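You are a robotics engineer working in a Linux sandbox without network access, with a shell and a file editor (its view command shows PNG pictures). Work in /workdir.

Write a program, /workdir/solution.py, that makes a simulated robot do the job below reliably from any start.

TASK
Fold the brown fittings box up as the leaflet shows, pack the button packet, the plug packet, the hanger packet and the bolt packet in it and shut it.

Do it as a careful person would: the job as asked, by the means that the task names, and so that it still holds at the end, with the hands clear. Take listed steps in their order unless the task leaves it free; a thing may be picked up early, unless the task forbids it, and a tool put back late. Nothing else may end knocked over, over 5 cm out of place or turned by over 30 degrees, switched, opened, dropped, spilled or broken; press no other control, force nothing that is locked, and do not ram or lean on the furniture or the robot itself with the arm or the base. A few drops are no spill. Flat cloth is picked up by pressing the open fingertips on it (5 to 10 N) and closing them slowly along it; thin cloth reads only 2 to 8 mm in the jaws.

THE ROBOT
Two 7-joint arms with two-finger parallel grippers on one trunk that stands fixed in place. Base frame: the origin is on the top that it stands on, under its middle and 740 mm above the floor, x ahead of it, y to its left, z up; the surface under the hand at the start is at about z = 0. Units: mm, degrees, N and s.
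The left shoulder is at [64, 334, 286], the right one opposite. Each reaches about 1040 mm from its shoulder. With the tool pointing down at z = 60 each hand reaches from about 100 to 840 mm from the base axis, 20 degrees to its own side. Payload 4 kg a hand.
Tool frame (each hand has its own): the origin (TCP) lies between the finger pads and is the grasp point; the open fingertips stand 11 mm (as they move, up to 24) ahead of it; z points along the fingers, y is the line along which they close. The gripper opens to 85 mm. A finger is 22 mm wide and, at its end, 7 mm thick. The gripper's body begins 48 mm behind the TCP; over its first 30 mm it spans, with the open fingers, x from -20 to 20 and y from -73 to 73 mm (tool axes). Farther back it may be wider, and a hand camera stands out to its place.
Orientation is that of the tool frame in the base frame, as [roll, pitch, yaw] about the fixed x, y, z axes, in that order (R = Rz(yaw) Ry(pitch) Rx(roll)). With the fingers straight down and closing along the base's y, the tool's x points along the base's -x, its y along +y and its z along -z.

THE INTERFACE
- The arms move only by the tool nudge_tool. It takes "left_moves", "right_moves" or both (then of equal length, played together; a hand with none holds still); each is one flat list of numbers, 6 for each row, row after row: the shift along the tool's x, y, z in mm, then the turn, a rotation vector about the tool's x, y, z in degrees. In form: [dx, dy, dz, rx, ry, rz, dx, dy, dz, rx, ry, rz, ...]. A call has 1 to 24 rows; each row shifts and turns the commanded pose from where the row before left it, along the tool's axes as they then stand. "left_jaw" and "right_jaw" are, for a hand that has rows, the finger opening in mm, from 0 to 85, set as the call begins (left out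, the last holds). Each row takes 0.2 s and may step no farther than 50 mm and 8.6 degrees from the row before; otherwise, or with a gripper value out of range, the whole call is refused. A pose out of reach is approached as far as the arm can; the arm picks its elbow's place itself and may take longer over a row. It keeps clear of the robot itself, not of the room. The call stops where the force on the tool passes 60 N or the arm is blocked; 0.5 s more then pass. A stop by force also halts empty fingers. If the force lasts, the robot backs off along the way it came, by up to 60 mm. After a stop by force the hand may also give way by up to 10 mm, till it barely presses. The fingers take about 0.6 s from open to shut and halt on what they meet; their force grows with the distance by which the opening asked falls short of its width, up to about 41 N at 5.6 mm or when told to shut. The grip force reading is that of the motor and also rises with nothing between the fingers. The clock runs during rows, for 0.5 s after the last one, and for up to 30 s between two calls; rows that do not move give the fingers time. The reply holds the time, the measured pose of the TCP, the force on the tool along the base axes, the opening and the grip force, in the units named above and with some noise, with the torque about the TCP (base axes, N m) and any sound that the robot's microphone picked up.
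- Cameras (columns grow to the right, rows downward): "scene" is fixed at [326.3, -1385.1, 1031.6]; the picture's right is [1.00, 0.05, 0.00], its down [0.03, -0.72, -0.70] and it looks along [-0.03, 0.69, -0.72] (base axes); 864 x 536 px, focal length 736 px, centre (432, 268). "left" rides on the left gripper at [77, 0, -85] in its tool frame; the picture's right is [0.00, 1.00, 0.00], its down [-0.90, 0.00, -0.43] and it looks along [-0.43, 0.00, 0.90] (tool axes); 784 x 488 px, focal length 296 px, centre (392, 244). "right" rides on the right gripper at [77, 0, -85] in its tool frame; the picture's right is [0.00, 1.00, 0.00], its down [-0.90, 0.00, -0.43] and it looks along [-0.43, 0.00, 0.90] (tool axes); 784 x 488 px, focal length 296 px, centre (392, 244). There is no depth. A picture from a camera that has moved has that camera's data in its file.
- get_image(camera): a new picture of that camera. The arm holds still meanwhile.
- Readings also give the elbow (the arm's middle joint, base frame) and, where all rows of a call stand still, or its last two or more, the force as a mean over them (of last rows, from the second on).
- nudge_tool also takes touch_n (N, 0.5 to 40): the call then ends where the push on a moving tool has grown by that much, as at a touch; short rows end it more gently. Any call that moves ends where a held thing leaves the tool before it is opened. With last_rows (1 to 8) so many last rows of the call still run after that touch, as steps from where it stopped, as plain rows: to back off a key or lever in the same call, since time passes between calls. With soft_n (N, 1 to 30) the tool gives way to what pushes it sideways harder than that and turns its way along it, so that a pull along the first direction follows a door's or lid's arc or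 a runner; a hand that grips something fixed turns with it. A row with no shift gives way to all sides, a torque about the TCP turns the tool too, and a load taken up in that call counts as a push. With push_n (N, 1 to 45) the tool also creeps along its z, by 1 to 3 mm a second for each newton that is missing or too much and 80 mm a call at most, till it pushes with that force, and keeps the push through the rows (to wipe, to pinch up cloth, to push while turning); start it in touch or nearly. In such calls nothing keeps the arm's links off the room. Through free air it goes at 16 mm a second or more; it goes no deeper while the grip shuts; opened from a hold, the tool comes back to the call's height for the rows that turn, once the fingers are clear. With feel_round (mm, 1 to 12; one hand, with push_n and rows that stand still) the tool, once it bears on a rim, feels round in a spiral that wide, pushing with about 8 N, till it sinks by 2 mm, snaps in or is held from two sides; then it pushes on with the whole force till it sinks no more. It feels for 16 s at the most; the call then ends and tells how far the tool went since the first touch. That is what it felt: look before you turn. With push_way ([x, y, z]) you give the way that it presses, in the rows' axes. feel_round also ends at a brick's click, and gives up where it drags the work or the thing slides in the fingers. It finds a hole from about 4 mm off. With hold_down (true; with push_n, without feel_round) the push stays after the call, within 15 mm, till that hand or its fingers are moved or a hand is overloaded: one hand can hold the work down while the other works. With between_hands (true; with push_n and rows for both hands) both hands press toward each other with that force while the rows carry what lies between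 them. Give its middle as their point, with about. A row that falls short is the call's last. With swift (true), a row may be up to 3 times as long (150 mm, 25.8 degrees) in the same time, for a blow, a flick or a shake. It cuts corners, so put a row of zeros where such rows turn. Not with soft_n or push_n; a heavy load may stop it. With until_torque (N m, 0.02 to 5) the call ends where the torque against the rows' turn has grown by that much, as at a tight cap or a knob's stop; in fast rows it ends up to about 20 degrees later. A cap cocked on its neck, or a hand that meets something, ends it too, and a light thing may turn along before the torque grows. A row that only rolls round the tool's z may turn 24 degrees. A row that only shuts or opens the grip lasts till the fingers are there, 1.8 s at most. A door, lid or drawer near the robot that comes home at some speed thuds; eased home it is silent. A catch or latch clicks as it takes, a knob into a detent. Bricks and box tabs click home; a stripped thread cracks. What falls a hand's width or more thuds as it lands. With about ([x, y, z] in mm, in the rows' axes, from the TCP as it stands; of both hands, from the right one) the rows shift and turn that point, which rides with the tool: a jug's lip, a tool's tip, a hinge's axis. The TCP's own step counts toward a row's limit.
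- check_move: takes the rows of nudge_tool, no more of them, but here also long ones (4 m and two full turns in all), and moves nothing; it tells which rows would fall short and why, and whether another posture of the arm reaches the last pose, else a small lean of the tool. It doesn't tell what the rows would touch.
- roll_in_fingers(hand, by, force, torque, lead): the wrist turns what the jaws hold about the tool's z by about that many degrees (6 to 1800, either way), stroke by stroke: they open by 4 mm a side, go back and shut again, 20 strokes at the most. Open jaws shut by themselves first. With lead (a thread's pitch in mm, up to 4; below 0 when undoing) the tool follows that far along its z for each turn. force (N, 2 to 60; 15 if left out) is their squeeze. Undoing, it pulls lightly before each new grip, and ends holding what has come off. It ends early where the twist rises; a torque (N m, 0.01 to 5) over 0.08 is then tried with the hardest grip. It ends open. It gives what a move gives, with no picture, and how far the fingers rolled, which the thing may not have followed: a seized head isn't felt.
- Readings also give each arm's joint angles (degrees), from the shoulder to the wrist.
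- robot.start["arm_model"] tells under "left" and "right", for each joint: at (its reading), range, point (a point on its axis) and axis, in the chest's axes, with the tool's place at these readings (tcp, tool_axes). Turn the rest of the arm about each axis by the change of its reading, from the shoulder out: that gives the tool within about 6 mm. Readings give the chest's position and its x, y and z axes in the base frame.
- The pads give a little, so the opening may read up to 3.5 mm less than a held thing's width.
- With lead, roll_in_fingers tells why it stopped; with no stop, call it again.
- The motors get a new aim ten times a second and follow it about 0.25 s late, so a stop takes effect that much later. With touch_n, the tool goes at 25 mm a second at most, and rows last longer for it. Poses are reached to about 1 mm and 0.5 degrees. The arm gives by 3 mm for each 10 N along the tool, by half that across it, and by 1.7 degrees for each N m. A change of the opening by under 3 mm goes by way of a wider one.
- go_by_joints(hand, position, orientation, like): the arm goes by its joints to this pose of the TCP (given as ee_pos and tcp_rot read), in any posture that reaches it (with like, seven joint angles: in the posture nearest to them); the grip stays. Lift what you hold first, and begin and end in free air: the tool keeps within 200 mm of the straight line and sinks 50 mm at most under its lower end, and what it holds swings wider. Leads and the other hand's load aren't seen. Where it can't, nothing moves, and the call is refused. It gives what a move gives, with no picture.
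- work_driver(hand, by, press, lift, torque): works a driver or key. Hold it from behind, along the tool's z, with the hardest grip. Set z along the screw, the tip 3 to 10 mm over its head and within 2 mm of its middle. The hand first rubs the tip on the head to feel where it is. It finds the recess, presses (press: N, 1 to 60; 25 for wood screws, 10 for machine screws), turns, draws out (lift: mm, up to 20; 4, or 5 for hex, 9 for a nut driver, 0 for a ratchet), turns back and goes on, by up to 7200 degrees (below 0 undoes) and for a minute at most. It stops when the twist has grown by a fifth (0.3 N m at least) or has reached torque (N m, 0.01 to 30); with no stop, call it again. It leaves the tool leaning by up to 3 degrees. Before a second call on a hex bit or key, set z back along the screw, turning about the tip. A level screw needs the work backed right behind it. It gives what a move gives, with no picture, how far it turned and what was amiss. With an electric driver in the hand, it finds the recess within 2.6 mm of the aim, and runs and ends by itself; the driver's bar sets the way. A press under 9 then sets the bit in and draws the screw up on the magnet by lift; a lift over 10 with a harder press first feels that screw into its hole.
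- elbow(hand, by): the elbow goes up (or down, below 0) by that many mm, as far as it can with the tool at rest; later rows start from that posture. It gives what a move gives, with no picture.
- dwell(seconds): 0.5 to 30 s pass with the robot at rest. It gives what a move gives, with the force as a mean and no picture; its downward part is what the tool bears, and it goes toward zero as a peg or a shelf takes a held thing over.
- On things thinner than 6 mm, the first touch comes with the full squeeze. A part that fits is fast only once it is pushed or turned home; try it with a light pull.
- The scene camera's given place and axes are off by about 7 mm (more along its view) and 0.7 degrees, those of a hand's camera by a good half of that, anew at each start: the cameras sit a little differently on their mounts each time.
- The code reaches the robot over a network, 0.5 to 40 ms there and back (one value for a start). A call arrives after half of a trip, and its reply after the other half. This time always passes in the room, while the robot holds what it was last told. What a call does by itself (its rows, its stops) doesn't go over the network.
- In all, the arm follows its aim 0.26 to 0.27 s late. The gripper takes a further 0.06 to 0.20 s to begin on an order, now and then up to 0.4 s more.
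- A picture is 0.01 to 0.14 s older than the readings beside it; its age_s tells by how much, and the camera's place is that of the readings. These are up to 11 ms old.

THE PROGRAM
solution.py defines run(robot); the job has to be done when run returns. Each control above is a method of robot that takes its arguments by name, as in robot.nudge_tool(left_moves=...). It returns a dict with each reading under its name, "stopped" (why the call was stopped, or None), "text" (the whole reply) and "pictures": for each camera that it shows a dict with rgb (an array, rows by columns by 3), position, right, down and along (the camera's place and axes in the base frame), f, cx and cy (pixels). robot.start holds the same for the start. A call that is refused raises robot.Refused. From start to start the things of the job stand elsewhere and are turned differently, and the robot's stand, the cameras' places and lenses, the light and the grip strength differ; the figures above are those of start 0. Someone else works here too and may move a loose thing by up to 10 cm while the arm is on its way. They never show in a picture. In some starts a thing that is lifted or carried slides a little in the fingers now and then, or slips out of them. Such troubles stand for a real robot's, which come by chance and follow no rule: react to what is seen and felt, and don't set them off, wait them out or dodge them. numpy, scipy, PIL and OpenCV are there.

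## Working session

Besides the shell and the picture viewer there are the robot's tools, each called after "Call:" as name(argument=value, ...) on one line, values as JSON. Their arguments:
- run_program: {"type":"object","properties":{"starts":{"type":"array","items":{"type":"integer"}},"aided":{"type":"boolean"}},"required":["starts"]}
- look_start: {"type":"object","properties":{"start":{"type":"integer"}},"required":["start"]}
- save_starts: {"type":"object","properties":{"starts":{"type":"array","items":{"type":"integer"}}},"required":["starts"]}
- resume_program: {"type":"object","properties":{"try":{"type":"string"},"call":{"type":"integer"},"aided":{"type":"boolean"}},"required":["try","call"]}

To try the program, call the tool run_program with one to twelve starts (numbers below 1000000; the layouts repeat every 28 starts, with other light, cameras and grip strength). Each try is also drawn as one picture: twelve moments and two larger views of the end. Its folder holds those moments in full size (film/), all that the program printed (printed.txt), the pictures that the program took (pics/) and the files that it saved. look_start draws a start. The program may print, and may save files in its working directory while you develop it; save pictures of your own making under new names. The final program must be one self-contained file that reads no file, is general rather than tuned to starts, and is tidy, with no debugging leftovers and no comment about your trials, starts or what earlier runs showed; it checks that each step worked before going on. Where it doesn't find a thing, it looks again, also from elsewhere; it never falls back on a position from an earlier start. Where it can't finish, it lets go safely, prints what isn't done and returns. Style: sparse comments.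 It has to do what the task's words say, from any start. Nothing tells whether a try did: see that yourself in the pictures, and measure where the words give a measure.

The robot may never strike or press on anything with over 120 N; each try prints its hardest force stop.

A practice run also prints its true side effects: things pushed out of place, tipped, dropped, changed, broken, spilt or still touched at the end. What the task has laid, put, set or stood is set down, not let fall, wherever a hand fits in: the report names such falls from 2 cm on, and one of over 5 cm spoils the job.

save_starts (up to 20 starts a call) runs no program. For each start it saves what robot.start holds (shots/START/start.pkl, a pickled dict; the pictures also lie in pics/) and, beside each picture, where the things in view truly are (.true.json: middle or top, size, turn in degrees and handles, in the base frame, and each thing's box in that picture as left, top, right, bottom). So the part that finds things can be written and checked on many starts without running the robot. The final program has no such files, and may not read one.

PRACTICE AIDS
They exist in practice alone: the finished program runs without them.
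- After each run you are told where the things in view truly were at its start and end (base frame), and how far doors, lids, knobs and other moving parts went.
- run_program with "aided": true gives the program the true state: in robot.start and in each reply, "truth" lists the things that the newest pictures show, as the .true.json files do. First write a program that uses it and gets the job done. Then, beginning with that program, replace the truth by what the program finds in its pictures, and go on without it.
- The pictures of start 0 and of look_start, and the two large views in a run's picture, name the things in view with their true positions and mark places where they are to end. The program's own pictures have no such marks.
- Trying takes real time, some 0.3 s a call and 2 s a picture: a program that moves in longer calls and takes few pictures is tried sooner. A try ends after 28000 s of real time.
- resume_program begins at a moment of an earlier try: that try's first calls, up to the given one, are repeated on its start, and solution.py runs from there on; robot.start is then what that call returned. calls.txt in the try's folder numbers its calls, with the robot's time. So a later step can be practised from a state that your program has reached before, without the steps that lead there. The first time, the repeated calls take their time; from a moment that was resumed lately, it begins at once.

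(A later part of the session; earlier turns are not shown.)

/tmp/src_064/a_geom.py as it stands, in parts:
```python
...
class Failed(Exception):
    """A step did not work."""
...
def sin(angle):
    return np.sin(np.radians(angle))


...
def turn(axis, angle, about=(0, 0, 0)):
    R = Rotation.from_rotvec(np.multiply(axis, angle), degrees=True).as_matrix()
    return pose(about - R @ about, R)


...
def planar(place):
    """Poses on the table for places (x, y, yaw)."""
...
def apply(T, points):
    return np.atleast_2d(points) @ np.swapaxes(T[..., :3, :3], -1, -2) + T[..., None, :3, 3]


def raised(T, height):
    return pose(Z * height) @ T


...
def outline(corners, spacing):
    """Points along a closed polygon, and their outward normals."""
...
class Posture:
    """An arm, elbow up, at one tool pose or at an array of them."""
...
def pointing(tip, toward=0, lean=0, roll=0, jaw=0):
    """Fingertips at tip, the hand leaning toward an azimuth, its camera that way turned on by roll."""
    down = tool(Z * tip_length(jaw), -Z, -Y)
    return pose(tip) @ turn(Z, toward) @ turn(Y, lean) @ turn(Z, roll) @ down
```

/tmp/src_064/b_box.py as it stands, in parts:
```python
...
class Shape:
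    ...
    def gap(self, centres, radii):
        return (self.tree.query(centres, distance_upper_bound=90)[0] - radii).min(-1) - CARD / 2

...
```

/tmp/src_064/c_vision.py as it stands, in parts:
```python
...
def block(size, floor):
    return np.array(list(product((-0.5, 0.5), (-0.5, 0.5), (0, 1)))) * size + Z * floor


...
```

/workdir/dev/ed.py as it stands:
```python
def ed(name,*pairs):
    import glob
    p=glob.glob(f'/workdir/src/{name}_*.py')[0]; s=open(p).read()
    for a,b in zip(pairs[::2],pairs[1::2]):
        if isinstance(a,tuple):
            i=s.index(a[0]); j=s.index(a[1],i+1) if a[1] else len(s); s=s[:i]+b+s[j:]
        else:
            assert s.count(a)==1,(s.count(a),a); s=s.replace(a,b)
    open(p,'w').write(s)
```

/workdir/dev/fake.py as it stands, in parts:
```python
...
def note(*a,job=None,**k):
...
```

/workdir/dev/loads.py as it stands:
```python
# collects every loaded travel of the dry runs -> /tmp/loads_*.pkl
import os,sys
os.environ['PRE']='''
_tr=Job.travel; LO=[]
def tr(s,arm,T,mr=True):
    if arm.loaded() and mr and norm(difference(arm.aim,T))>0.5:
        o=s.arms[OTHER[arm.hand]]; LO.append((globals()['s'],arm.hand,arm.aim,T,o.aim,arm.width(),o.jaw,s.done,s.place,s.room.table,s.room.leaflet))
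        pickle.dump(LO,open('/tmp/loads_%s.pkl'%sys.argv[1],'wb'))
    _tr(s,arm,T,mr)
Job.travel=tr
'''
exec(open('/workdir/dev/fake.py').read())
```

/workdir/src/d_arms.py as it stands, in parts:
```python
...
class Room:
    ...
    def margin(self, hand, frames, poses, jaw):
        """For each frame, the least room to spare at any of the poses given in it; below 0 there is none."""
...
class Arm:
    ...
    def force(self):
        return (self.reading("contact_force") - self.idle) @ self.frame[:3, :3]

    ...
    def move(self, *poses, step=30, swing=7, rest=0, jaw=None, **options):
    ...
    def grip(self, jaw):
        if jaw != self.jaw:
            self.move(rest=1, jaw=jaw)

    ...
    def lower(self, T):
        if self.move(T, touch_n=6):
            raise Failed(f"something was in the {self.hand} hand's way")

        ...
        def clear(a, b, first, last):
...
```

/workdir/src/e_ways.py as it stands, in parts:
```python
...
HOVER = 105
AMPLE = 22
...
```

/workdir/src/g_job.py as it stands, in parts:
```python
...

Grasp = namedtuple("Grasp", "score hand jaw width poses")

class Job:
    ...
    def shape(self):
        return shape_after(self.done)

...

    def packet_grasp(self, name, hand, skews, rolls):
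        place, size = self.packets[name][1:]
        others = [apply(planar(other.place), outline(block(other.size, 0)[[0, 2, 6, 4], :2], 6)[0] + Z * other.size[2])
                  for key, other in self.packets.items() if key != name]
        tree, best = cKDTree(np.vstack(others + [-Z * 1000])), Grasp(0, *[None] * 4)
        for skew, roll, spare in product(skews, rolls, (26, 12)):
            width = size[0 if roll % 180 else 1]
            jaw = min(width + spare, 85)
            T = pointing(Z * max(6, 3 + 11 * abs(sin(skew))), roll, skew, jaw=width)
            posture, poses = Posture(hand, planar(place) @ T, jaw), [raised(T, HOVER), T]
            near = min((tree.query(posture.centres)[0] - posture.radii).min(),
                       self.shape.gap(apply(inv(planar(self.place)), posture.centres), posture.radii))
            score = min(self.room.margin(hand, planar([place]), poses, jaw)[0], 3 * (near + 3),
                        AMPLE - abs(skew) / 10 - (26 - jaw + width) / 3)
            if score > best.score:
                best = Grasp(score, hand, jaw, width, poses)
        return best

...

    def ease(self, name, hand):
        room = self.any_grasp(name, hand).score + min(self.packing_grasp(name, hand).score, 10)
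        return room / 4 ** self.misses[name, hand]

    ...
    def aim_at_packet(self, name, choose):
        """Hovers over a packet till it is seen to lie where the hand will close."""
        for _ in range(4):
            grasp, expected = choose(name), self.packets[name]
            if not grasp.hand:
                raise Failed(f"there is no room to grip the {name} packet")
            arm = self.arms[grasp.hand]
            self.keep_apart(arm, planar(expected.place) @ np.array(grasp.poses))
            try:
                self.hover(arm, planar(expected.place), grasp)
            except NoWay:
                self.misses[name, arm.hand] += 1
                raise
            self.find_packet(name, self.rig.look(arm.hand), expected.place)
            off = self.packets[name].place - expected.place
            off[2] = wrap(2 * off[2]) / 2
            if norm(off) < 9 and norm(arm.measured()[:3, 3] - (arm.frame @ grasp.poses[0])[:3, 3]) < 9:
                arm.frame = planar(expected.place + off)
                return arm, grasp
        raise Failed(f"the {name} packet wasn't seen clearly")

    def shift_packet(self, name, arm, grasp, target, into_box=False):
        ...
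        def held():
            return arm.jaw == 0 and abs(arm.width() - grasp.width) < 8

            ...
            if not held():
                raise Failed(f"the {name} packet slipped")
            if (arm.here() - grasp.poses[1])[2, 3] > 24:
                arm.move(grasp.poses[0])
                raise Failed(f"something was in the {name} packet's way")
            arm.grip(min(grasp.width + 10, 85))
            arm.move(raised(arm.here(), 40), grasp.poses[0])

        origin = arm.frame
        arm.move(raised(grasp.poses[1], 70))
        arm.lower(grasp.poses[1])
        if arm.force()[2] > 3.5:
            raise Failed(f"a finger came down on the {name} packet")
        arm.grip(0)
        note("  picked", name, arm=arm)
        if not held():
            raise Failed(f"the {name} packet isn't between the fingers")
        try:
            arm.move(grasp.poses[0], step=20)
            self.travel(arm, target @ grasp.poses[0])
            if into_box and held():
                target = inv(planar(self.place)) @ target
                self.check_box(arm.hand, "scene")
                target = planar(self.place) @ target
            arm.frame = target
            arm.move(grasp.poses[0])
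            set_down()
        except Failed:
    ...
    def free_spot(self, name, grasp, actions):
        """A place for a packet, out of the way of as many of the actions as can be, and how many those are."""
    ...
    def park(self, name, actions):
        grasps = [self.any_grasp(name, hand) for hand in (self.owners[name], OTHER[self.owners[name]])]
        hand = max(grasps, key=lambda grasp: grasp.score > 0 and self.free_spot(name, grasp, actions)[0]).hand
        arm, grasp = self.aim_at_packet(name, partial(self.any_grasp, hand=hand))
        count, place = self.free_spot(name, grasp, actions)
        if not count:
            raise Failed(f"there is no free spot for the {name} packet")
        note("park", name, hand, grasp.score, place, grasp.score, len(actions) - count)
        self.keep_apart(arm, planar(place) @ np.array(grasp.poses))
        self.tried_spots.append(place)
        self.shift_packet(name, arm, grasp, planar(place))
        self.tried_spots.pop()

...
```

```bash
cd /workdir && python3 - <<'E'
exec(open('/workdir/dev/ed.py').read())
ed('g','Grasp = namedtuple("Grasp", "score hand jaw width poses")','Grasp = namedtuple("Grasp", "score hand key jaw width poses")',
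('    def packet_grasp(','    def ease('),'''    def packet_grasp(self, name, hand, offsets, skews, rolls):
        place, size = self.packets[name][1:]
        others = [apply(planar(other.place), outline(block(other.size, 0)[[0, 2, 6, 4], :2], 6)[0] + Z * other.size[2])
                  for key, other in self.packets.items() if key != name]
        tree, best = cKDTree(np.vstack(others + [-Z * 1000])), Grasp(0, *[None] * 5)
        for offset, skew, roll, spare in product(offsets, skews, rolls, (26, 12)):
            length, width = size[1::-1] if roll % 180 else size[:2]
            jaw, key = min(width + spare, 85), (name, hand, skew, roll)
            merit = AMPLE - abs(skew) / 10 - (26 - jaw + width) / 3 - 45 * abs(offset)
            if merit <= best.score:
                continue
            tip = turn(Z, roll)[:3, 0] * offset * length + Z * max(6, 3 + 11 * abs(sin(skew)))
            T = pointing(tip, roll, skew, jaw=width)
            posture, poses = Posture(hand, planar(place) @ T, jaw), [raised(T, HOVER), T]
            near = min((tree.query(posture.centres)[0] - posture.radii).min(),
                       self.shape.gap(apply(inv(planar(self.place)), posture.centres), posture.radii))
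            score = min(self.room.margin(hand, planar([place]), poses, jaw)[0], 3 * (near + 3), merit)
            best = max(best, Grasp(score / 4 ** self.misses[key], hand, key, jaw, width, poses), key=lambda it: it.score)
        return best

    def packing_grasp(self, name, hand=None):
        return self.packet_grasp(name, hand or self.owners[name], (0,), (0,), (0, 180))

    def any_grasp(self, name, hand=None):
        return self.packet_grasp(name, hand or self.owners[name], (0, 0.25, -0.25),
                                 (0, 14, -14, 28, -28, 42, -42), (0, 180, 90, 270))

''',
'''                self.misses[name, arm.hand] += 1
''','''                self.misses.update([grasp.key, (name, arm.hand)])
''',
'''        hand = max(grasps, key=lambda grasp: grasp.score > 0 and self.free_spot(name, grasp, actions)[0]).hand
''','''        hand = max(grasps, key=lambda grasp: grasp.score > 0 and (
            self.free_spot(name, grasp, actions)[0] / 2 ** self.misses[name, grasp.hand])).hand
''')
E
export OMP_NUM_THREADS=1 OPENBLAS_NUM_THREADS=1; python3 dev/risk2.py; sed -n '/^class Shape/,/^def /p' src/b_box.py
```

```text
24 [167.  272.1 250.3] (66, 40, 19) [99.6 94.3  0. ] trunk 46 furn 80 table 216
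3 [ 223.5 -158.9  292.7] (66, 40, 19) [ 30.7 228.5   0. ] trunk 153 furn 245 table 123
4 [ 281.  -383.9  258.8] (66, 19, 40) [ 46.2 -37.5   0. ] trunk 163 furn 299 table 72
14 [340.7  96.   88.1] (66, 40, 19) [-41.9 -40.1   0. ] trunk 252 furn 336 table 22
9 [260.3 -34.7 129.9] (66, 19, 40) [-54.6  14.5   0. ] trunk 164 furn 52 table 306
Counter({('ok', 'free'): 304, ('ok', 'inbox'): 62, ('ok', 'bybox'): 56, ('ok', 'furn'): 35, ('ok', 'trunk'): 29, 'wall': 20, 'hit': 4, ('NO', 'inbox'): 3, ('NO', 'bybox'): 1, ('NO', 'free'): 1})
all 17221.0 0.0011098992552823377 0.026761817760516123 41.79295487999995
class Shape:
    """The card at one stage of the job, in the box frame."""

    def __init__(self, done):
        ranges = crease_ranges(done)
        extremes = [panel_poses({name: span[i if name in EARS else j] for name, span in ranges.items()})
                    for i, j in product((0, 1), repeat=2)]
        self.poses = panel_poses({name: np.mean(span) for name, span in ranges.items()})
        self.faces, edges, directions, cloud = [], [], [], []
        for name, panel in PANELS.items():
            firm = all(np.allclose(self.poses[name], poses[name]) for poses in extremes)
            points, outward = outline(panel.corners, 6)
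            for poses in extremes[:1 if firm else 4]:
                self.faces += [apply(poses[name], at_height(panel.corners, z)) for z in (0, CARD)]
                cloud.append(apply(poses[name], points + Z * CARD / 2))
            if firm:
                T = self.poses[name]
                edges.append(np.stack([apply(T, points), apply(T, points + Z * CARD)], 1))
                directions.append(np.stack([outward, np.cross(Z, outward)], 1) @ T[:3, :3].T)
        self.edges, self.directions, cloud = np.vstack(edges), np.vstack(directions), np.vstack(cloud)
        standing = cloud[cloud[:, 2] > 6]
        self.tree = cKDTree(np.vstack([standing, -Z * 1000]))
        self.shadow, self.standing = hull(cloud), hull(standing)

    def gap(self, centres, radii):
        return (self.tree.query(centres, distance_upper_bound=90)[0] - radii).min(-1) - CARD / 2

    def flat_outline(self):
        """Points and normals along the free edges of what still lies flat."""
        flat = [panel.corners for name, panel in PANELS.items() if self.poses[name][2, 2] > 0.9]
        points, normals = (np.vstack(part) for part in zip(*(outline(corners, 8) for corners in flat)))
        free = [all(cv2.pointPolygonTest(np.float32(corners), tuple(q[:2]), False) < 0 for corners in flat)
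                for q in points + normals * 8]
        return points[free], normals[free]


def hull(points):
```

```bash
cd /workdir && python3 - <<'E'
exec(open('/workdir/dev/ed.py').read())
ed('g','''        origin = arm.frame
        arm.move(raised(grasp.poses[1], 70))
        arm.lower(grasp.poses[1])
        if arm.force()[2] > 3.5:
            raise Failed(f"a finger came down on the {name} packet")
        arm.grip(0)
        note("  picked", name, arm=arm)
        if not held():
            raise Failed(f"the {name} packet isn't between the fingers")
''','''        origin = arm.frame
        self.misses[grasp.key] += 0.5
        arm.move(raised(grasp.poses[1], 70))
        arm.lower(grasp.poses[1])
        if arm.force()[2] > 3.5:
            raise Failed(f"a finger came down on the {name} packet")
        arm.grip(0)
        note("  picked", name, grasp.key[2:], arm=arm)
        if not held():
            raise Failed(f"the {name} packet isn't between the fingers")
        self.misses.clear()
''')
E
./fk 22 11 | cut -c1-300; ./build fails=9
```

```text
11 [ 304. -366.   30.] P(pl r 700,-340 22) P(bu r 700,-580 21) s+R7 P(bo r 740,-440 22) [r>264,-426,-100] s-L21 e-+L18 [r>304,-366,40] e+-R20 e--R22 e++L21 frR14 inR20 w+L12 [r>204,-206,-150] w-R20 flR22 baR22 [r>404,-386,170] paR22 liR22 | jumps 62 58s
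22 [  59. -159. -177.] P(bo r -280,20 22) [d>139,-139,-177] s-R21 P(bu r 80,-680 22) P(pl r -100,-640 20) [l>239,-99,173] s+L21 e--R22 e++L14 e-+R22 P(ha r -220,-640 22) [r>219,-399,-7] e+-R22 frR13 inR20 w-L19 flL21 [l>239,161,-177] w+L19 baL22 paR22 liR20 | jumps 119 64s
2184 lines
```

Call:
run_program(starts=[39,50,30,43,44,55,28,29,33,35,38,40], aided=true)

```text
start 39: the program ran to its end; ended at 1381 s after 712 calls; force stops 0; side effects: none; picture: runs/067_start39/film.png
truly, at the start (base frame, mm): brown fittings box middle [304.0, -366.0, 2.0], turned 30.0 degrees; button packet middle [448.0, -570.0, 10.0], turned 35.0 degrees; brown fittings box inside top [303.0, -365.0, 3.0], turned 30.0 degrees; plug packet middle [539.0, -445.0, 9.0], turned -71.0 degrees; hanger packet middle [609.0, -669.0, 9.0], turned -121.0 degrees; bolt packet middle [489.0, -632.0, 9.0], turned -109.0 degrees; box leaflet middle [421.0, -62.0, 133.0], turned -53.0 degrees; brown fittings box right lid wing middle [284.0, -129.0, 2.0], turned to 0.0 degrees (shut 90.0, open 0.0); brown fittings box inner wall middle [388.0, -511.0, 2.0], turned to -0.0 degrees (shut 90.0, open 0.0); brown fittings box wall top middle [373.0, -486.0, 2.0], turned to -0.0 degrees (shut 90.0, open 0.0); brown fittings box front wall middle [358.0, -460.0, 2.0], turned to -0.0 degrees (shut 90.0, open 0.0); brown fittings box right back ear middle [347.0, -217.0, 2.0], turned to 0.0 degrees (shut 90.0, open 0.0); brown fittings box left front ear middle [260.0, -516.0, 2.0], turned to -0.0 degrees (shut 90.0, open 0.0); brown fittings box lid flap middle [148.0, -99.0, 2.0], turned to 0.0 degrees (shut 90.0, open 0.0); brown fittings box right front ear middle [455.0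, -402.0, 2.0], turned to -0.0 degrees (shut 90.0, open 0.0); brown fittings box lid middle [197.0, -184.0, 2.0], turned to 0.0 degrees (shut 90.0, open 0.0)
truly, at the end (base frame, mm): brown fittings box middle [402.0, -372.0, 2.0], turned 170.0 degrees; button packet middle [433.0, -414.0, 13.0], turned -9.0 degrees; brown fittings box inside top [402.0, -373.0, 3.0], turned 170.0 degrees; plug packet middle [357.0, -402.0, 12.0], turned 171.0 degrees; hanger packet middle [439.0, -354.0, 12.0], turned 170.0 degrees; bolt packet middle [368.0, -341.0, 12.0], turned 170.0 degrees; brown fittings box lid middle [401.0, -379.0, 53.0], turned to 93.5 degrees (shut 90.0, open 0.0); brown fittings box wall top middle [415.0, -294.0, 55.0], turned to 86.2 degrees (shut 90.0, open 0.0); brown fittings box front wall middle [416.0, -291.0, 28.0], turned to 89.5 degrees (shut 90.0, open 0.0); brown fittings box inner wall middle [415.0, -298.0, 29.0], turned to 93.0 degrees (shut 90.0, open 0.0); brown fittings box lid flap middle [414.0, -303.0, 29.0], turned to 86.3 degrees (shut 90.0, open 0.0); brown fittings box right front ear middle [359.0, -285.0, 28.0], turned to 89.6 degrees (shut 90.0, open 0.0); brown fittings box back wall middle [388.0, -453.0, 28.0], turned to 87.7 degrees (shut 90.0, open 0.0); brown fittings box right lid wing middle [321.0, -362.0, 32.0], turned to 91.0 degrees (shut 90.0, open 0.0); brown fittings box right back ear middle [332.0, -439.0, 28.0], turned to 89.5 degrees (shut 90.0, open 0.0); brown fittings box left lid wing middle [482.0, -390.0, 32.0], turned to 90.4 degrees (shut 90.0, open 0.0)
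truly, parts that move: brown fittings box right lid wing turns from 90 (shut) to 0 (open) degrees: 0 at the start, 0 to 156 on the way, 91 at the end; brown fittings box inner wall turns from 90 (shut) to 0 (open) degrees: -0 at the start, -0 to 100.2 on the way, 93 at the end; brown fittings box wall top turns from 90 (shut) to 0 (open) degrees: -0 at the start, -0.1 to 98 on the way, 86.2 at the end; brown fittings box front wall turns from 90 (shut) to 0 (open) degrees: -0 at the start, -0 to 90.7 on the way, 89.5 at the end; brown fittings box right back ear turns from 90 (shut) to 0 (open) degrees: 0 at the start, -0.1 to 151.4 on the way, 89.5 at the end; brown fittings box left front ear turns from 90 (shut) to 0 (open) degrees: -0 at the start, -2.1 to 135 on the way, 89.6 at the end; brown fittings box lid flap turns from 90 (shut) to 0 (open) degrees: 0 at the start, 0 to 116.2 on the way, 86.3 at the end; brown fittings box right front ear turns from 90 (shut) to 0 (open) degrees: -0 at the start, -0.1 to 131.7 on the way, 89.6 at the end
Trying again: the card's edge slipped off the finger
Trying again: the box isn't where it was

start 50: the program ran to its end; ended at 1481 s after 730 calls; force stops 0; side effects: none; picture: runs/067_start50/film.png
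truly, at the start (base frame, mm): brown fittings box middle [59.0, -159.0, 2.0], turned -177.0 degrees; button packet middle [209.0, 189.0, 10.0], turned -116.0 degrees; brown fittings box inside top [59.0, -161.0, 3.0], turned -177.0 degrees; plug packet middle [129.0, 163.0, 9.0], turned -84.0 degrees; hanger packet middle [9.0, 156.0, 9.0], turned -57.0 degrees; bolt packet middle [226.0, 73.0, 9.0], turned 127.0 degrees; brown fittings box left front ear middle [168.0, -47.0, 2.0], turned to -0.0 degrees (shut 90.0, open 0.0); brown fittings box left side middle [172.0, -155.0, 2.0], turned to -0.0 degrees (shut 90.0, open 0.0); brown fittings box left back ear middle [177.0, -262.0, 2.0], turned to 0.0 degrees (shut 90.0, open 0.0); brown fittings box wall top middle [53.0, -21.0, 2.0], turned to -0.0 degrees (shut 90.0, open 0.0); brown fittings box front wall middle [55.0, -51.0, 2.0], turned to -0.0 degrees (shut 90.0, open 0.0); brown fittings box inner wall middle [52.0, 8.0, 2.0], turned to -0.0 degrees (shut 90.0, open 0.0)
truly, at the end (base frame, mm): brown fittings box middle [238.0, 164.0, 2.0], turned -178.0 degrees; button packet middle [277.0, 129.0, 13.0], turned 3.0 degrees; plug packet middle [202.0, 124.0, 12.0], turned -176.0 degrees; hanger packet middle [274.0, 190.0, 12.0], turned -178.0 degrees; bolt packet middle [197.0, 188.0, 12.0], turned 3.0 degrees; brown fittings box lid middle [238.0, 157.0, 55.0], turned to 92.0 degrees (shut 90.0, open 0.0); brown fittings box wall top middle [235.0, 243.0, 55.0], turned to 84.0 degrees (shut 90.0, open 0.0); brown fittings box front wall middle [235.0, 246.0, 28.0], turned to 89.5 degrees (shut 90.0, open 0.0); brown fittings box lid flap middle [235.0, 234.0, 33.0], turned to 87.7 degrees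 (shut 90.0, open 0.0); brown fittings box inner wall middle [235.0, 239.0, 29.0], turned to 95.1 degrees (shut 90.0, open 0.0); brown fittings box left front ear middle [293.0, 245.0, 28.0], turned to 89.6 degrees (shut 90.0, open 0.0); brown fittings box left lid wing middle [320.0, 163.0, 35.0], turned to 89.7 degrees (shut 90.0, open 0.0); brown fittings box back wall middle [241.0, 81.0, 28.0], turned to 87.6 degrees (shut 90.0, open 0.0); brown fittings box left side middle [325.0, 167.0, 28.0], turned to 89.3 degrees (shut 90.0, open 0.0); brown fittings box left back ear middle [298.0, 88.0, 28.0], turned to 89.6 degrees (shut 90.0, open 0.0); brown fittings box right side middle [151.0, 161.0, 28.0], turned to 89.9 degrees (shut 90.0, open 0.0)
truly, parts that move: brown fittings box left front ear turns from 90 (shut) to 0 (open) degrees: -0 at the start, -0.3 to 134.3 on the way, 89.6 at the end; brown fittings box left side turns from 90 (shut) to 0 (open) degrees: -0 at the start, -0 to 134.3 on the way, 89.3 at the end; brown fittings box left back ear turns from 90 (shut) to 0 (open) degrees: 0 at the start, -0.3 to 151.7 on the way, 89.6 at the end; brown fittings box wall top turns from 90 (shut) to 0 (open) degrees: -0 at the start, -0.1 to 97.2 on the way, 84 at the end; brown fittings box front wall turns from 90 (shut) to 0 (open) degrees: -0 at the start, -0 to 91 on the way, 89.5 at the end; brown fittings box inner wall turns from 90 (shut) to 0 (open) degrees: -0 at the start, -0 to 111.1 on the way, 95.1 at the end; brown fittings box right side turns from 90 (shut) to 0 (open) degrees: -0 at the start, -0 to 133.8 on the way, 89.9 at the end; brown fittings box back wall turns from 90 (shut) to 0 (open) degrees: -0 at the start, -0.3 to 90.5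 on the way, 87.6 at the end

start 30: the program ran to its end; ended at 1398 s after 721 calls; force stops 0; side effects: none; picture: runs/067_start30/film.png
truly, at the start (base frame, mm): brown fittings box middle [236.0, -152.0, 2.0], turned 152.0 degrees; button packet middle [270.0, 302.0, 10.0], turned -57.0 degrees; brown fittings box inside top [235.0, -154.0, 3.0], turned 152.0 degrees; plug packet middle [281.0, 190.0, 9.0], turned 1.0 degrees; hanger packet middle [172.0, 316.0, 9.0], turned -15.0 degrees; bolt packet middle [109.0, 144.0, 9.0], turned 80.0 degrees; brown fittings box left front ear middle [387.0, -111.0, 2.0], turned to -0.0 degrees (shut 90.0, open 0.0); brown fittings box inner wall middle [316.0, -5.0, 2.0], turned to -0.0 degrees (shut 90.0, open 0.0); brown fittings box wall top middle [302.0, -31.0, 2.0], turned to -0.0 degrees (shut 90.0, open 0.0); brown fittings box front wall middle [288.0, -57.0, 2.0], turned to -0.0 degrees (shut 90.0, open 0.0); brown fittings box left side middle [336.0, -206.0, 2.0], turned to -0.0 degrees (shut 90.0, open 0.0); brown fittings box right front ear middle [188.0, -4.0, 2.0], turned to -0.0 degrees (shut 90.0, open 0.0); brown fittings box left back ear middle [284.0, -301.0, 2.0], turned to 0.0 degrees (shut 90.0, open 0.0); brown fittings box right side middle [137.0, -98.0, 2.0], turned to -0.0 degrees (shut 90.0, open 0.0); brown fittings box back wall middle [185.0, -248.0, 2.0], turned to -0.0 degrees (shut 90.0, open 0.0)
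truly, at the end (base frame, mm): brown fittings box middle [240.0, 148.0, 2.0], turned -178.0 degrees; button packet middle [280.0, 114.0, 13.0], turned -178.0 degrees; plug packet middle [204.0, 111.0, 12.0], turned 2.0 degrees; hanger packet middle [275.0, 173.0, 12.0], turned 2.0 degrees; brown fittings box lid middle [240.0, 141.0, 53.0], turned to 93.1 degrees (shut 90.0, open 0.0); brown fittings box wall top middle [237.0, 226.0, 55.0], turned to 89.4 degrees (shut 90.0, open 0.0); brown fittings box front wall middle [237.0, 229.0, 28.0], turned to 89.5 degrees (shut 90.0, open 0.0); brown fittings box inner wall middle [238.0, 222.0, 28.0], turned to 89.8 degrees (shut 90.0, open 0.0); brown fittings box lid flap middle [238.0, 218.0, 30.0], turned to 86.6 degrees (shut 90.0, open 0.0); brown fittings box left front ear middle [295.0, 228.0, 28.0], turned to 89.6 degrees (shut 90.0, open 0.0); brown fittings box left lid wing middle [322.0, 146.0, 33.0], turned to 89.8 degrees (shut 90.0, open 0.0); brown fittings box back wall middle [242.0, 65.0, 28.0], turned to 87.7 degrees (shut 90.0, open 0.0); brown fittings box left side middle [327.0, 150.0, 28.0], turned to 89.4 degrees (shut 90.0, open 0.0); brown fittings box left back ear middle [300.0, 71.0, 28.0], turned to 89.7 degrees (shut 90.0, open 0.0); brown fittings box right side middle [153.0, 145.0, 28.0], turned to 89.9 degrees (shut 90.0, open 0.0); brown fittings box right back ear middle [185.0, 67.0, 28.0], turned to 89.5 degrees (shut 90.0, open 0.0)
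truly, parts that move: brown fittings box left front ear turns from 90 (shut) to 0 (open) degrees: -0 at the start, -1.4 to 134.8 on the way, 89.6 at the end; brown fittings box inner wall turns from 90 (shut) to 0 (open) degrees: -0 at the start, -0 to 108.8 on the way, 89.8 at the end; brown fittings box wall top turns from 90 (shut) to 0 (open) degrees: -0 at the start, -0.1 to 97.5 on the way, 89.4 at the end; brown fittings box front wall turns from 90 (shut) to 0 (open) degrees: -0 at the start, -0 to 90.9 on the way, 89.5 at the end; brown fittings box left side turns from 90 (shut) to 0 (open) degrees: -0 at the start, -0 to 135 on the way, 89.4 at the end; brown fittings box right front ear turns from 90 (shut) to 0 (open) degrees: -0 at the start, -0.5 to 132.8 on the way, 89.6 at the end; brown fittings box left back ear turns from 90 (shut) to 0 (open) degrees: 0 at the start, -1.4 to 154.4 on the way, 89.7 at the end; brown fittings box right side turns from 90 (shut) to 0 (open) degrees: -0 at the start, -0 to 134.4 on the way, 89.9 at the end
Trying again: stopped (right hand): the held thing left the tool; the commanded pose is now the measured one
Trying again: stopped (right hand): the held thing left the tool; the commanded pose is now the measured one

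start 43: the program ran to its end; ended at 1369 s after 694 calls; force stops 0; side effects: none; picture: runs/067_start43/film.png
truly, at the start (base frame, mm): brown fittings box middle [81.0, 162.0, 2.0], turned 4.0 degrees; button packet middle [130.0, -134.0, 10.0], turned -22.0 degrees; brown fittings box inside top [81.0, 163.0, 3.0], turned 4.0 degrees; plug packet middle [142.0, -226.0, 9.0], turned -152.0 degrees; hanger packet middle [244.0, -11.0, 9.0], turned -105.0 degrees; bolt packet middle [7.0, -166.0, 9.0], turned -39.0 degrees; box leaflet middle [478.0, 220.0, 133.0], turned -80.0 degrees; brown fittings box right front ear middle [202.0, 63.0, 2.0], turned to -0.0 degrees (shut 90.0, open 0.0); brown fittings box right side middle [194.0, 170.0, 2.0], turned to -0.0 degrees (shut 90.0, open 0.0); brown fittings box inner wall middle [94.0, -5.0, 2.0], turned to -0.0 degrees (shut 90.0, open 0.0); brown fittings box wall top middle [91.0, 24.0, 2.0], turned to -0.0 degrees (shut 90.0, open 0.0); brown fittings box front wall middle [89.0, 54.0, 2.0], turned to -0.0 degrees (shut 90.0, open 0.0)
truly, at the end (base frame, mm): brown fittings box middle [274.0, -66.0, 2.0], turned -165.0 degrees; button packet middle [317.0, -94.0, 13.0], turned 14.0 degrees; brown fittings box inside top [274.0, -68.0, 3.0], turned -165.0 degrees; plug packet middle [244.0, -110.0, 12.0], turned 16.0 degrees; hanger packet middle [299.0, -34.0, 12.0], turned 15.0 degrees; bolt packet middle [228.0, -52.0, 12.0], turned 16.0 degrees; brown fittings box lid middle [275.0, -73.0, 55.0], turned to 92.2 degrees (shut 90.0, open 0.0); brown fittings box wall top middle [253.0, 10.0, 55.0], turned to 86.5 degrees (shut 90.0, open 0.0); brown fittings box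 front wall middle [252.0, 13.0, 28.0], turned to 89.5 degrees (shut 90.0, open 0.0); brown fittings box lid flap middle [255.0, 2.0, 33.0], turned to 87.5 degrees (shut 90.0, open 0.0); brown fittings box inner wall middle [254.0, 6.0, 29.0], turned to 92.7 degrees (shut 90.0, open 0.0); brown fittings box left front ear middle [308.0, 25.0, 28.0], turned to 89.6 degrees (shut 90.0, open 0.0); brown fittings box left lid wing middle [354.0, -48.0, 34.0], turned to 90.4 degrees (shut 90.0, open 0.0); brown fittings box back wall middle [295.0, -146.0, 28.0], turned to 87.6 degrees (shut 90.0, open 0.0); brown fittings box right lid wing middle [196.0, -91.0, 34.0], turned to 91.2 degrees (shut 90.0, open 0.0); brown fittings box left back ear middle [350.0, -127.0, 28.0], turned to 89.5 degrees (shut 90.0, open 0.0)
truly, parts that move: brown fittings box right front ear turns from 90 (shut) to 0 (open) degrees: -0 at the start, -0.2 to 134.3 on the way, 89.6 at the end; brown fittings box right side turns from 90 (shut) to 0 (open) degrees: -0 at the start, -0 to 134.2 on the way, 89.3 at the end; brown fittings box inner wall turns from 90 (shut) to 0 (open) degrees: -0 at the start, -0 to 109.8 on the way, 92.7 at the end; brown fittings box wall top turns from 90 (shut) to 0 (open) degrees: -0 at the start, -0 to 98.3 on the way, 86.5 at the end; brown fittings box front wall turns from 90 (shut) to 0 (open) degrees: -0 at the start, -0 to 90.7 on the way, 89.5 at the end; brown fittings box left front ear turns from 90 (shut) to 0 (open) degrees: -0 at the start, -0.9 to 132.8 on the way, 89.6 at the end; brown fittings box left side turns from 90 (shut) to 0 (open) degrees: -0 at the start, -0 to 134.7 on the way, 89.7 at the end; brown fittings box back wall turns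 from 90 (shut) to 0 (open) degrees: -0 at the start, -0.3 to 90.5 on the way, 87.6 at the end
Trying again: stopped in row 6 (left hand): the held thing left the tool; the commanded pose is now the measured one

start 44: the program ran to its end; ended at 1526 s after 897 calls; force stops 0; side effects: none; picture: runs/067_start44/film.png
truly, at the start (base frame, mm): brown fittings box middle [247.0, -395.0, 2.0], turned 58.0 degrees; button packet middle [612.0, -643.0, 10.0], turned 72.0 degrees; brown fittings box inside top [246.0, -394.0, 3.0], turned 58.0 degrees; plug packet middle [532.0, -599.0, 9.0], turned 32.0 degrees; hanger packet middle [567.0, -444.0, 9.0], turned 151.0 degrees; bolt packet middle [383.0, -638.0, 9.0], turned 138.0 degrees; box leaflet middle [439.0, -140.0, 133.0], turned -36.0 degrees; brown fittings box inner wall middle [390.0, -483.0, 2.0], turned to -0.0 degrees (shut 90.0, open 0.0); brown fittings box wall top middle [365.0, -468.0, 2.0], turned to -0.0 degrees (shut 90.0, open 0.0); brown fittings box front wall middle [340.0, -452.0, 2.0], turned to -0.0 degrees (shut 90.0, open 0.0); brown fittings box left front ear middle [280.0, -548.0, 2.0], turned to -0.0 degrees (shut 90.0, open 0.0); brown fittings box right front ear middle [398.0, -355.0, 2.0], turned to -0.0 degrees (shut 90.0, open 0.0); brown fittings box left side middle [188.0, -492.0, 2.0], turned to -0.0 degrees (shut 90.0, open 0.0); brown fittings box right side middle [307.0, -299.0, 2.0], turned to -0.0 degrees (shut 90.0, open 0.0); brown fittings box back wall middle [155.0, -339.0, 2.0], turned to -0.0 degrees (shut 90.0, open 0.0); brown fittings box left back ear middle [97.0, -435.0, 2.0], turned to 0.0 degrees (shut 90.0, open 0.0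)
truly, at the end (base frame, mm): brown fittings box middle [445.0, -514.0, 2.0], turned 59.0 degrees; button packet middle [200.0, 79.0, 10.0], turned 120.0 degrees; plug packet middle [680.0, -420.0, 9.0], turned 0.0 degrees; hanger packet middle [720.0, -321.0, 9.0], turned 60.0 degrees; bolt packet middle [719.0, -501.0, 9.0], turned 0.0 degrees; brown fittings box right lid wing middle [306.0, -329.0, 22.0], turned to 78.1 degrees (shut 90.0, open 0.0); brown fittings box left lid wing middle [219.0, -473.0, 22.0], turned to 91.6 degrees (shut 90.0, open 0.0); brown fittings box lid middle [264.0, -405.0, 2.0], turned to 0.1 degrees (shut 90.0, open 0.0); brown fittings box back wall middle [352.0, -458.0, 2.0], turned to -0.1 degrees (shut 90.0, open 0.0); brown fittings box left back ear middle [347.0, -522.0, 28.0], turned to 87.7 degrees (shut 90.0, open 0.0); brown fittings box lid flap middle [191.0, -361.0, 22.0], turned to 67.0 degrees (shut 90.0, open 0.0); brown fittings box right back ear middle [407.0, -424.0, 28.0], turned to 87.7 degrees (shut 90.0, open 0.0); box leaflet middle [439.0, -140.0, 133.0], turned -36.0 degrees; brown fittings box left side middle [400.0, -589.0, 28.0], turned to 89.4 degrees (shut 90.0, open 0.0); brown fittings box right side middle [490.0, -440.0, 28.0], turned to 89.6 degrees (shut 90.0, open 0.0)
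truly, parts that move: brown fittings box inner wall turns from 90 (shut) to 0 (open) degrees: -0 at the start, -0 to 108.6 on the way, 97.5 at the end; brown fittings box wall top turns from 90 (shut) to 0 (open) degrees: -0 at the start, -0 to 97.7 on the way, 81.7 at the end; brown fittings box front wall turns from 90 (shut) to 0 (open) degrees: -0 at the start, -0 to 90.7 on the way, 89.5 at the end; brown fittings box left front ear turns from 90 (shut) to 0 (open) degrees: -0 at the start, -0 to 133 on the way, 89.6 at the end; brown fittings box right front ear turns from 90 (shut) to 0 (open) degrees: -0 at the start, -0.2 to 133.2 on the way, 89.6 at the end; brown fittings box left side turns from 90 (shut) to 0 (open) degrees: -0 at the start, -0 to 132.6 on the way, 89.4 at the end; brown fittings box right side turns from 90 (shut) to 0 (open) degrees: -0 at the start, -0 to 134.2 on the way, 89.6 at the end; brown fittings box back wall turns from 90 (shut) to 0 (open) degrees: -0 at the start, -0.3 to 0.3 on the way, -0.1 at the end
Trying again: the panel wasn't felt to bend
Trying again: the card's edge slipped off the finger
Trying again: the card's edge slipped off the finger
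Trying again: the card's edge slipped off the finger
Trying again: something was in the left hand's way
Trying again: something was in the left hand's way
Trying again: something was in the left hand's way
Trying again: something was in the left hand's way

start 55: the program ran to its end; ended at 1145 s after 604 calls; force stops 0; side effects: none; picture: runs/067_start55/film.png
truly, at the start (base frame, mm): brown fittings box middle [234.0, 205.0, 2.0], turned -170.0 degrees; button packet middle [348.0, 463.0, 10.0], turned 152.0 degrees; brown fittings box inside top [235.0, 203.0, 3.0], turned -170.0 degrees; plug packet middle [191.0, 644.0, 9.0], turned -29.0 degrees; hanger packet middle [385.0, 687.0, 9.0], turned -126.0 degrees; bolt packet middle [236.0, 515.0, 9.0], turned -16.0 degrees; brown fittings box left lid wing middle [372.0, 11.0, 2.0], turned to 0.0 degrees (shut 90.0, open 0.0); brown fittings box left back ear middle [364.0, 118.0, 2.0], turned to 0.0 degrees (shut 90.0, open 0.0); brown fittings box lid middle [270.0, -3.0, 2.0], turned to 0.0 degrees (shut 90.0, open 0.0); brown fittings box back wall middle [253.0, 98.0, 2.0], turned to -0.0 degrees (shut 90.0, open 0.0); brown fittings box left side middle [346.0, 224.0, 2.0], turned to -0.0 degrees (shut 90.0, open 0.0); brown fittings box lid flap middle [287.0, -100.0, 2.0], turned to 0.0 degrees (shut 90.0, open 0.0); brown fittings box right lid wing middle [170.0, -24.0, 2.0], turned to 0.0 degrees (shut 90.0, open 0.0); brown fittings box right back ear middle [141.0, 80.0, 2.0], turned to 0.0 degrees (shut 90.0, open 0.0); brown fittings box left front ear middle [328.0, 330.0, 2.0], turned to -0.0 degrees (shut 90.0, open 0.0); brown fittings box right side middle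 [123.0, 186.0, 2.0], turned to -0.0 degrees (shut 90.0, open 0.0)
truly, at the end (base frame, mm): brown fittings box middle [251.0, -278.0, 2.0], turned -11.0 degrees; brown fittings box wall top middle [237.0, -355.0, 55.0], turned to 82.3 degrees (shut 90.0, open 0.0); brown fittings box lid middle [253.0, -271.0, 53.0], turned to 93.7 degrees (shut 90.0, open 0.0); brown fittings box front wall middle [236.0, -358.0, 28.0], turned to 89.5 degrees (shut 90.0, open 0.0); brown fittings box inner wall middle [238.0, -351.0, 29.0], turned to 96.9 degrees (shut 90.0, open 0.0); brown fittings box lid flap middle [239.0, -347.0, 29.0], turned to 86.1 degrees (shut 90.0, open 0.0); brown fittings box right front ear middle [293.0, -366.0, 28.0], turned to 89.6 degrees (shut 90.0, open 0.0); brown fittings box right lid wing middle [333.0, -289.0, 32.0], turned to 90.0 degrees (shut 90.0, open 0.0); brown fittings box back wall middle [267.0, -197.0, 28.0], turned to 87.7 degrees (shut 90.0, open 0.0); brown fittings box right side middle [337.0, -294.0, 28.0], turned to 89.6 degrees (shut 90.0, open 0.0); brown fittings box right back ear middle [322.0, -211.0, 28.0], turned to 89.5 degrees (shut 90.0, open 0.0); brown fittings box left side middle [166.0, -262.0, 28.0], turned to 89.5 degrees (shut 90.0, open 0.0)
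truly, parts that move: brown fittings box left lid wing turns from 90 (shut) to 0 (open) degrees: 0 at the start, 0 to 157.1 on the way, 91.6 at the end; brown fittings box left back ear turns from 90 (shut) to 0 (open) degrees: 0 at the start, -0.6 to 150.2 on the way, 89.7 at the end; brown fittings box lid turns from 90 (shut) to 0 (open) degrees: 0 at the start, -5.3 to 93.7 on the way, 93.7 at the end; brown fittings box back wall turns from 90 (shut) to 0 (open) degrees: -0 at the start, -0.2 to 90.5 on the way, 87.7 at the end; brown fittings box left side turns from 90 (shut) to 0 (open) degrees: -0 at the start, -0 to 134.5 on the way, 89.5 at the end; brown fittings box lid flap turns from 90 (shut) to 0 (open) degrees: 0 at the start, 0 to 116.4 on the way, 86.1 at the end; brown fittings box right lid wing turns from 90 (shut) to 0 (open) degrees: 0 at the start, 0 to 160.4 on the way, 90 at the end; brown fittings box right back ear turns from 90 (shut) to 0 (open) degrees: 0 at the start, -0.2 to 150.8 on the way, 89.5 at the end
Trying again: stopped (left hand): the held thing left the tool; the commanded pose is now the measured one

start 28: the program ran to its end; ended at 1269 s after 656 calls; force stops 0; side effects: none; picture: runs/067_start28/film.png
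truly, at the start (base frame, mm): brown fittings box middle [217.0, -437.0, 2.0], turned 53.0 degrees; button packet middle [585.0, -492.0, 10.0], turned 41.0 degrees; brown fittings box inside top [215.0, -436.0, 3.0], turned 53.0 degrees; plug packet middle [488.0, -420.0, 9.0], turned 123.0 degrees; hanger packet middle [540.0, -742.0, 9.0], turned 122.0 degrees; bolt packet middle [510.0, -569.0, 9.0], turned 84.0 degrees; box leaflet middle [493.0, -165.0, 133.0], turned -45.0 degrees; brown fittings box inner wall middle [351.0, -537.0, 2.0], turned to -0.0 degrees (shut 90.0, open 0.0); brown fittings box wall top middle [327.0, -519.0, 2.0], turned to -0.0 degrees (shut 90.0, open 0.0); brown fittings box front wall middle [303.0, -501.0, 2.0], turned to -0.0 degrees (shut 90.0, open 0.0); brown fittings box right front ear middle [370.0, -410.0, 2.0], turned to -0.0 degrees (shut 90.0, open 0.0); brown fittings box left front ear middle [235.0, -592.0, 2.0], turned to -0.0 degrees (shut 90.0, open 0.0); brown fittings box right side middle [284.0, -346.0, 2.0], turned to -0.0 degrees (shut 90.0, open 0.0); brown fittings box left side middle [149.0, -527.0, 2.0], turned to -0.0 degrees (shut 90.0, open 0.0)
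truly, at the end (base frame, mm): brown fittings box middle [394.0, -413.0, 2.0], turned -177.0 degrees; button packet middle [433.0, -448.0, 13.0], turned 5.0 degrees; plug packet middle [358.0, -451.0, 12.0], turned -175.0 degrees; hanger packet middle [429.0, -386.0, 12.0], turned 4.0 degrees; bolt packet middle [351.0, -390.0, 12.0], turned 4.0 degrees; brown fittings box lid middle [394.0, -420.0, 56.0], turned to 91.4 degrees (shut 90.0, open 0.0); brown fittings box wall top middle [390.0, -335.0, 55.0], turned to 86.5 degrees (shut 90.0, open 0.0); brown fittings box front wall middle [389.0, -331.0, 28.0], turned to 89.5 degrees (shut 90.0, open 0.0); brown fittings box lid flap middle [390.0, -343.0, 35.0], turned to 88.2 degrees (shut 90.0, open 0.0); brown fittings box inner wall middle [390.0, -339.0, 29.0], turned to 92.7 degrees (shut 90.0, open 0.0); brown fittings box right front ear middle [332.0, -338.0, 28.0], turned to 89.6 degrees (shut 90.0, open 0.0); brown fittings box right lid wing middle [313.0, -421.0, 36.0], turned to 91.1 degrees (shut 90.0, open 0.0); brown fittings box back wall middle [398.0, -496.0, 28.0], turned to 87.5 degrees (shut 90.0, open 0.0); brown fittings box right back ear middle [341.0, -495.0, 28.0], turned to 89.4 degrees (shut 90.0, open 0.0); brown fittings box right side middle [307.0, -418.0, 28.0], turned to 89.3 degrees (shut 90.0, open 0.0); box leaflet middle [493.0, -165.0, 133.0], turned -45.0 degrees
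truly, parts that move: brown fittings box inner wall turns from 90 (shut) to 0 (open) degrees: -0 at the start, -0 to 110.8 on the way, 92.7 at the end; brown fittings box wall top turns from 90 (shut) to 0 (open) degrees: -0 at the start, -0 to 96.7 on the way, 86.5 at the end; brown fittings box front wall turns from 90 (shut) to 0 (open) degrees: -0 at the start, -0 to 90.7 on the way, 89.5 at the end; brown fittings box right front ear turns from 90 (shut) to 0 (open) degrees: -0 at the start, -0.4 to 132 on the way, 89.6 at the end; brown fittings box left front ear turns from 90 (shut) to 0 (open) degrees: -0 at the start, -1 to 135.9 on the way, 89.6 at the end; brown fittings box right side turns from 90 (shut) to 0 (open) degrees: -0 at the start, -0 to 134.3 on the way, 89.3 at the end; brown fittings box left side turns from 90 (shut) to 0 (open) degrees: -0 at the start, -0 to 134.7 on the way, 89.7 at the end; brown fittings box right back ear turns from 90 (shut) to 0 (open) degrees: 0 at the start, -0.4 to 151.7 on the way, 89.4 at the end

start 29: the program ran to its end; ended at 1302 s after 659 calls; force stops 0; side effects: none; picture: runs/067_start29/film.png
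truly, at the start (base frame, mm): brown fittings box middle [261.0, -428.0, 2.0], turned 51.0 degrees; button packet middle [563.0, -404.0, 10.0], turned 124.0 degrees; brown fittings box inside top [260.0, -427.0, 3.0], turned 51.0 degrees; plug packet middle [559.0, -575.0, 9.0], turned -81.0 degrees; hanger packet middle [557.0, -719.0, 9.0], turned -14.0 degrees; bolt packet middle [378.0, -666.0, 9.0], turned 11.0 degrees; box leaflet middle [355.0, -84.0, 133.0], turned -41.0 degrees; brown fittings box inner wall middle [391.0, -534.0, 2.0], turned to -0.0 degrees (shut 90.0, open 0.0); brown fittings box wall top middle [368.0, -516.0, 2.0], turned to -0.0 degrees (shut 90.0, open 0.0); brown fittings box front wall middle [345.0, -497.0, 2.0], turned to -0.0 degrees (shut 90.0, open 0.0); brown fittings box left front ear middle [273.0, -584.0, 2.0], turned to -0.0 degrees (shut 90.0, open 0.0); brown fittings box right front ear middle [416.0, -409.0, 2.0], turned to -0.0 degrees (shut 90.0, open 0.0); brown fittings box left side middle [189.0, -516.0, 2.0], turned to -0.0 degrees (shut 90.0, open 0.0); brown fittings box right back ear middle [249.0, -273.0, 2.0], turned to 0.0 degrees (shut 90.0, open 0.0); brown fittings box right side middle [333.0, -341.0, 2.0], turned to -0.0 degrees (shut 90.0, open 0.0); brown fittings box right lid wing middle [160.0, -213.0, 2.0], turned to 0.0 degrees (shut 90.0, open 0.0)
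truly, at the end (base frame, mm): brown fittings box middle [400.0, -399.0, 2.0], turned -171.0 degrees; button packet middle [445.0, -432.0, 13.0], turned 10.0 degrees; brown fittings box inside top [400.0, -401.0, 3.0], turned -171.0 degrees; plug packet middle [369.0, -439.0, 12.0], turned 9.0 degrees; hanger packet middle [433.0, -371.0, 12.0], turned -171.0 degrees; bolt packet middle [356.0, -377.0, 12.0], turned -170.0 degrees; brown fittings box wall top middle [388.0, -322.0, 55.0], turned to 82.7 degrees (shut 90.0, open 0.0); brown fittings box lid middle [401.0, -406.0, 55.0], turned to 92.2 degrees (shut 90.0, open 0.0); brown fittings box front wall middle [387.0, -319.0, 28.0], turned to 89.5 degrees (shut 90.0, open 0.0); brown fittings box lid flap middle [389.0, -330.0, 33.0], turned to 87.5 degrees (shut 90.0, open 0.0); brown fittings box inner wall middle [388.0, -326.0, 29.0], turned to 96.5 degrees (shut 90.0, open 0.0); brown fittings box right front ear middle [331.0, -331.0, 28.0], turned to 89.6 degrees (shut 90.0, open 0.0); brown fittings box back wall middle [413.0, -481.0, 28.0], turned to 87.6 degrees (shut 90.0, open 0.0); brown fittings box right lid wing middle [320.0, -416.0, 34.0], turned to 90.3 degrees (shut 90.0, open 0.0); brown fittings box right back ear middle [356.0, -486.0, 28.0], turned to 89.6 degrees (shut 90.0, open 0.0); brown fittings box left lid wing middle [481.0, -390.0, 34.0], turned to 92.0 degrees (shut 90.0, open 0.0)
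truly, parts that move: brown fittings box inner wall turns from 90 (shut) to 0 (open) degrees: -0 at the start, -0 to 109 on the way, 96.5 at the end; brown fittings box wall top turns from 90 (shut) to 0 (open) degrees: -0 at the start, -0 to 97.5 on the way, 82.7 at the end; brown fittings box front wall turns from 90 (shut) to 0 (open) degrees: -0 at the start, -0 to 90.7 on the way, 89.5 at the end; brown fittings box left front ear turns from 90 (shut) to 0 (open) degrees: -0 at the start, -2.9 to 133.6 on the way, 89.6 at the end; brown fittings box right front ear turns from 90 (shut) to 0 (open) degrees: -0 at the start, -0 to 130.6 on the way, 89.6 at the end; brown fittings box left side turns from 90 (shut) to 0 (open) degrees: -0 at the start, -0 to 135.9 on the way, 88.9 at the end; brown fittings box right back ear turns from 90 (shut) to 0 (open) degrees: 0 at the start, -0.1 to 152.4 on the way, 89.6 at the end; brown fittings box right side turns from 90 (shut) to 0 (open) degrees: -0 at the start, -0 to 133.4 on the way, 89.3 at the end

start 33: the program ran to its end; ended at 1435 s after 706 calls; force stops 0; side effects: none; picture: runs/067_start33/film.png
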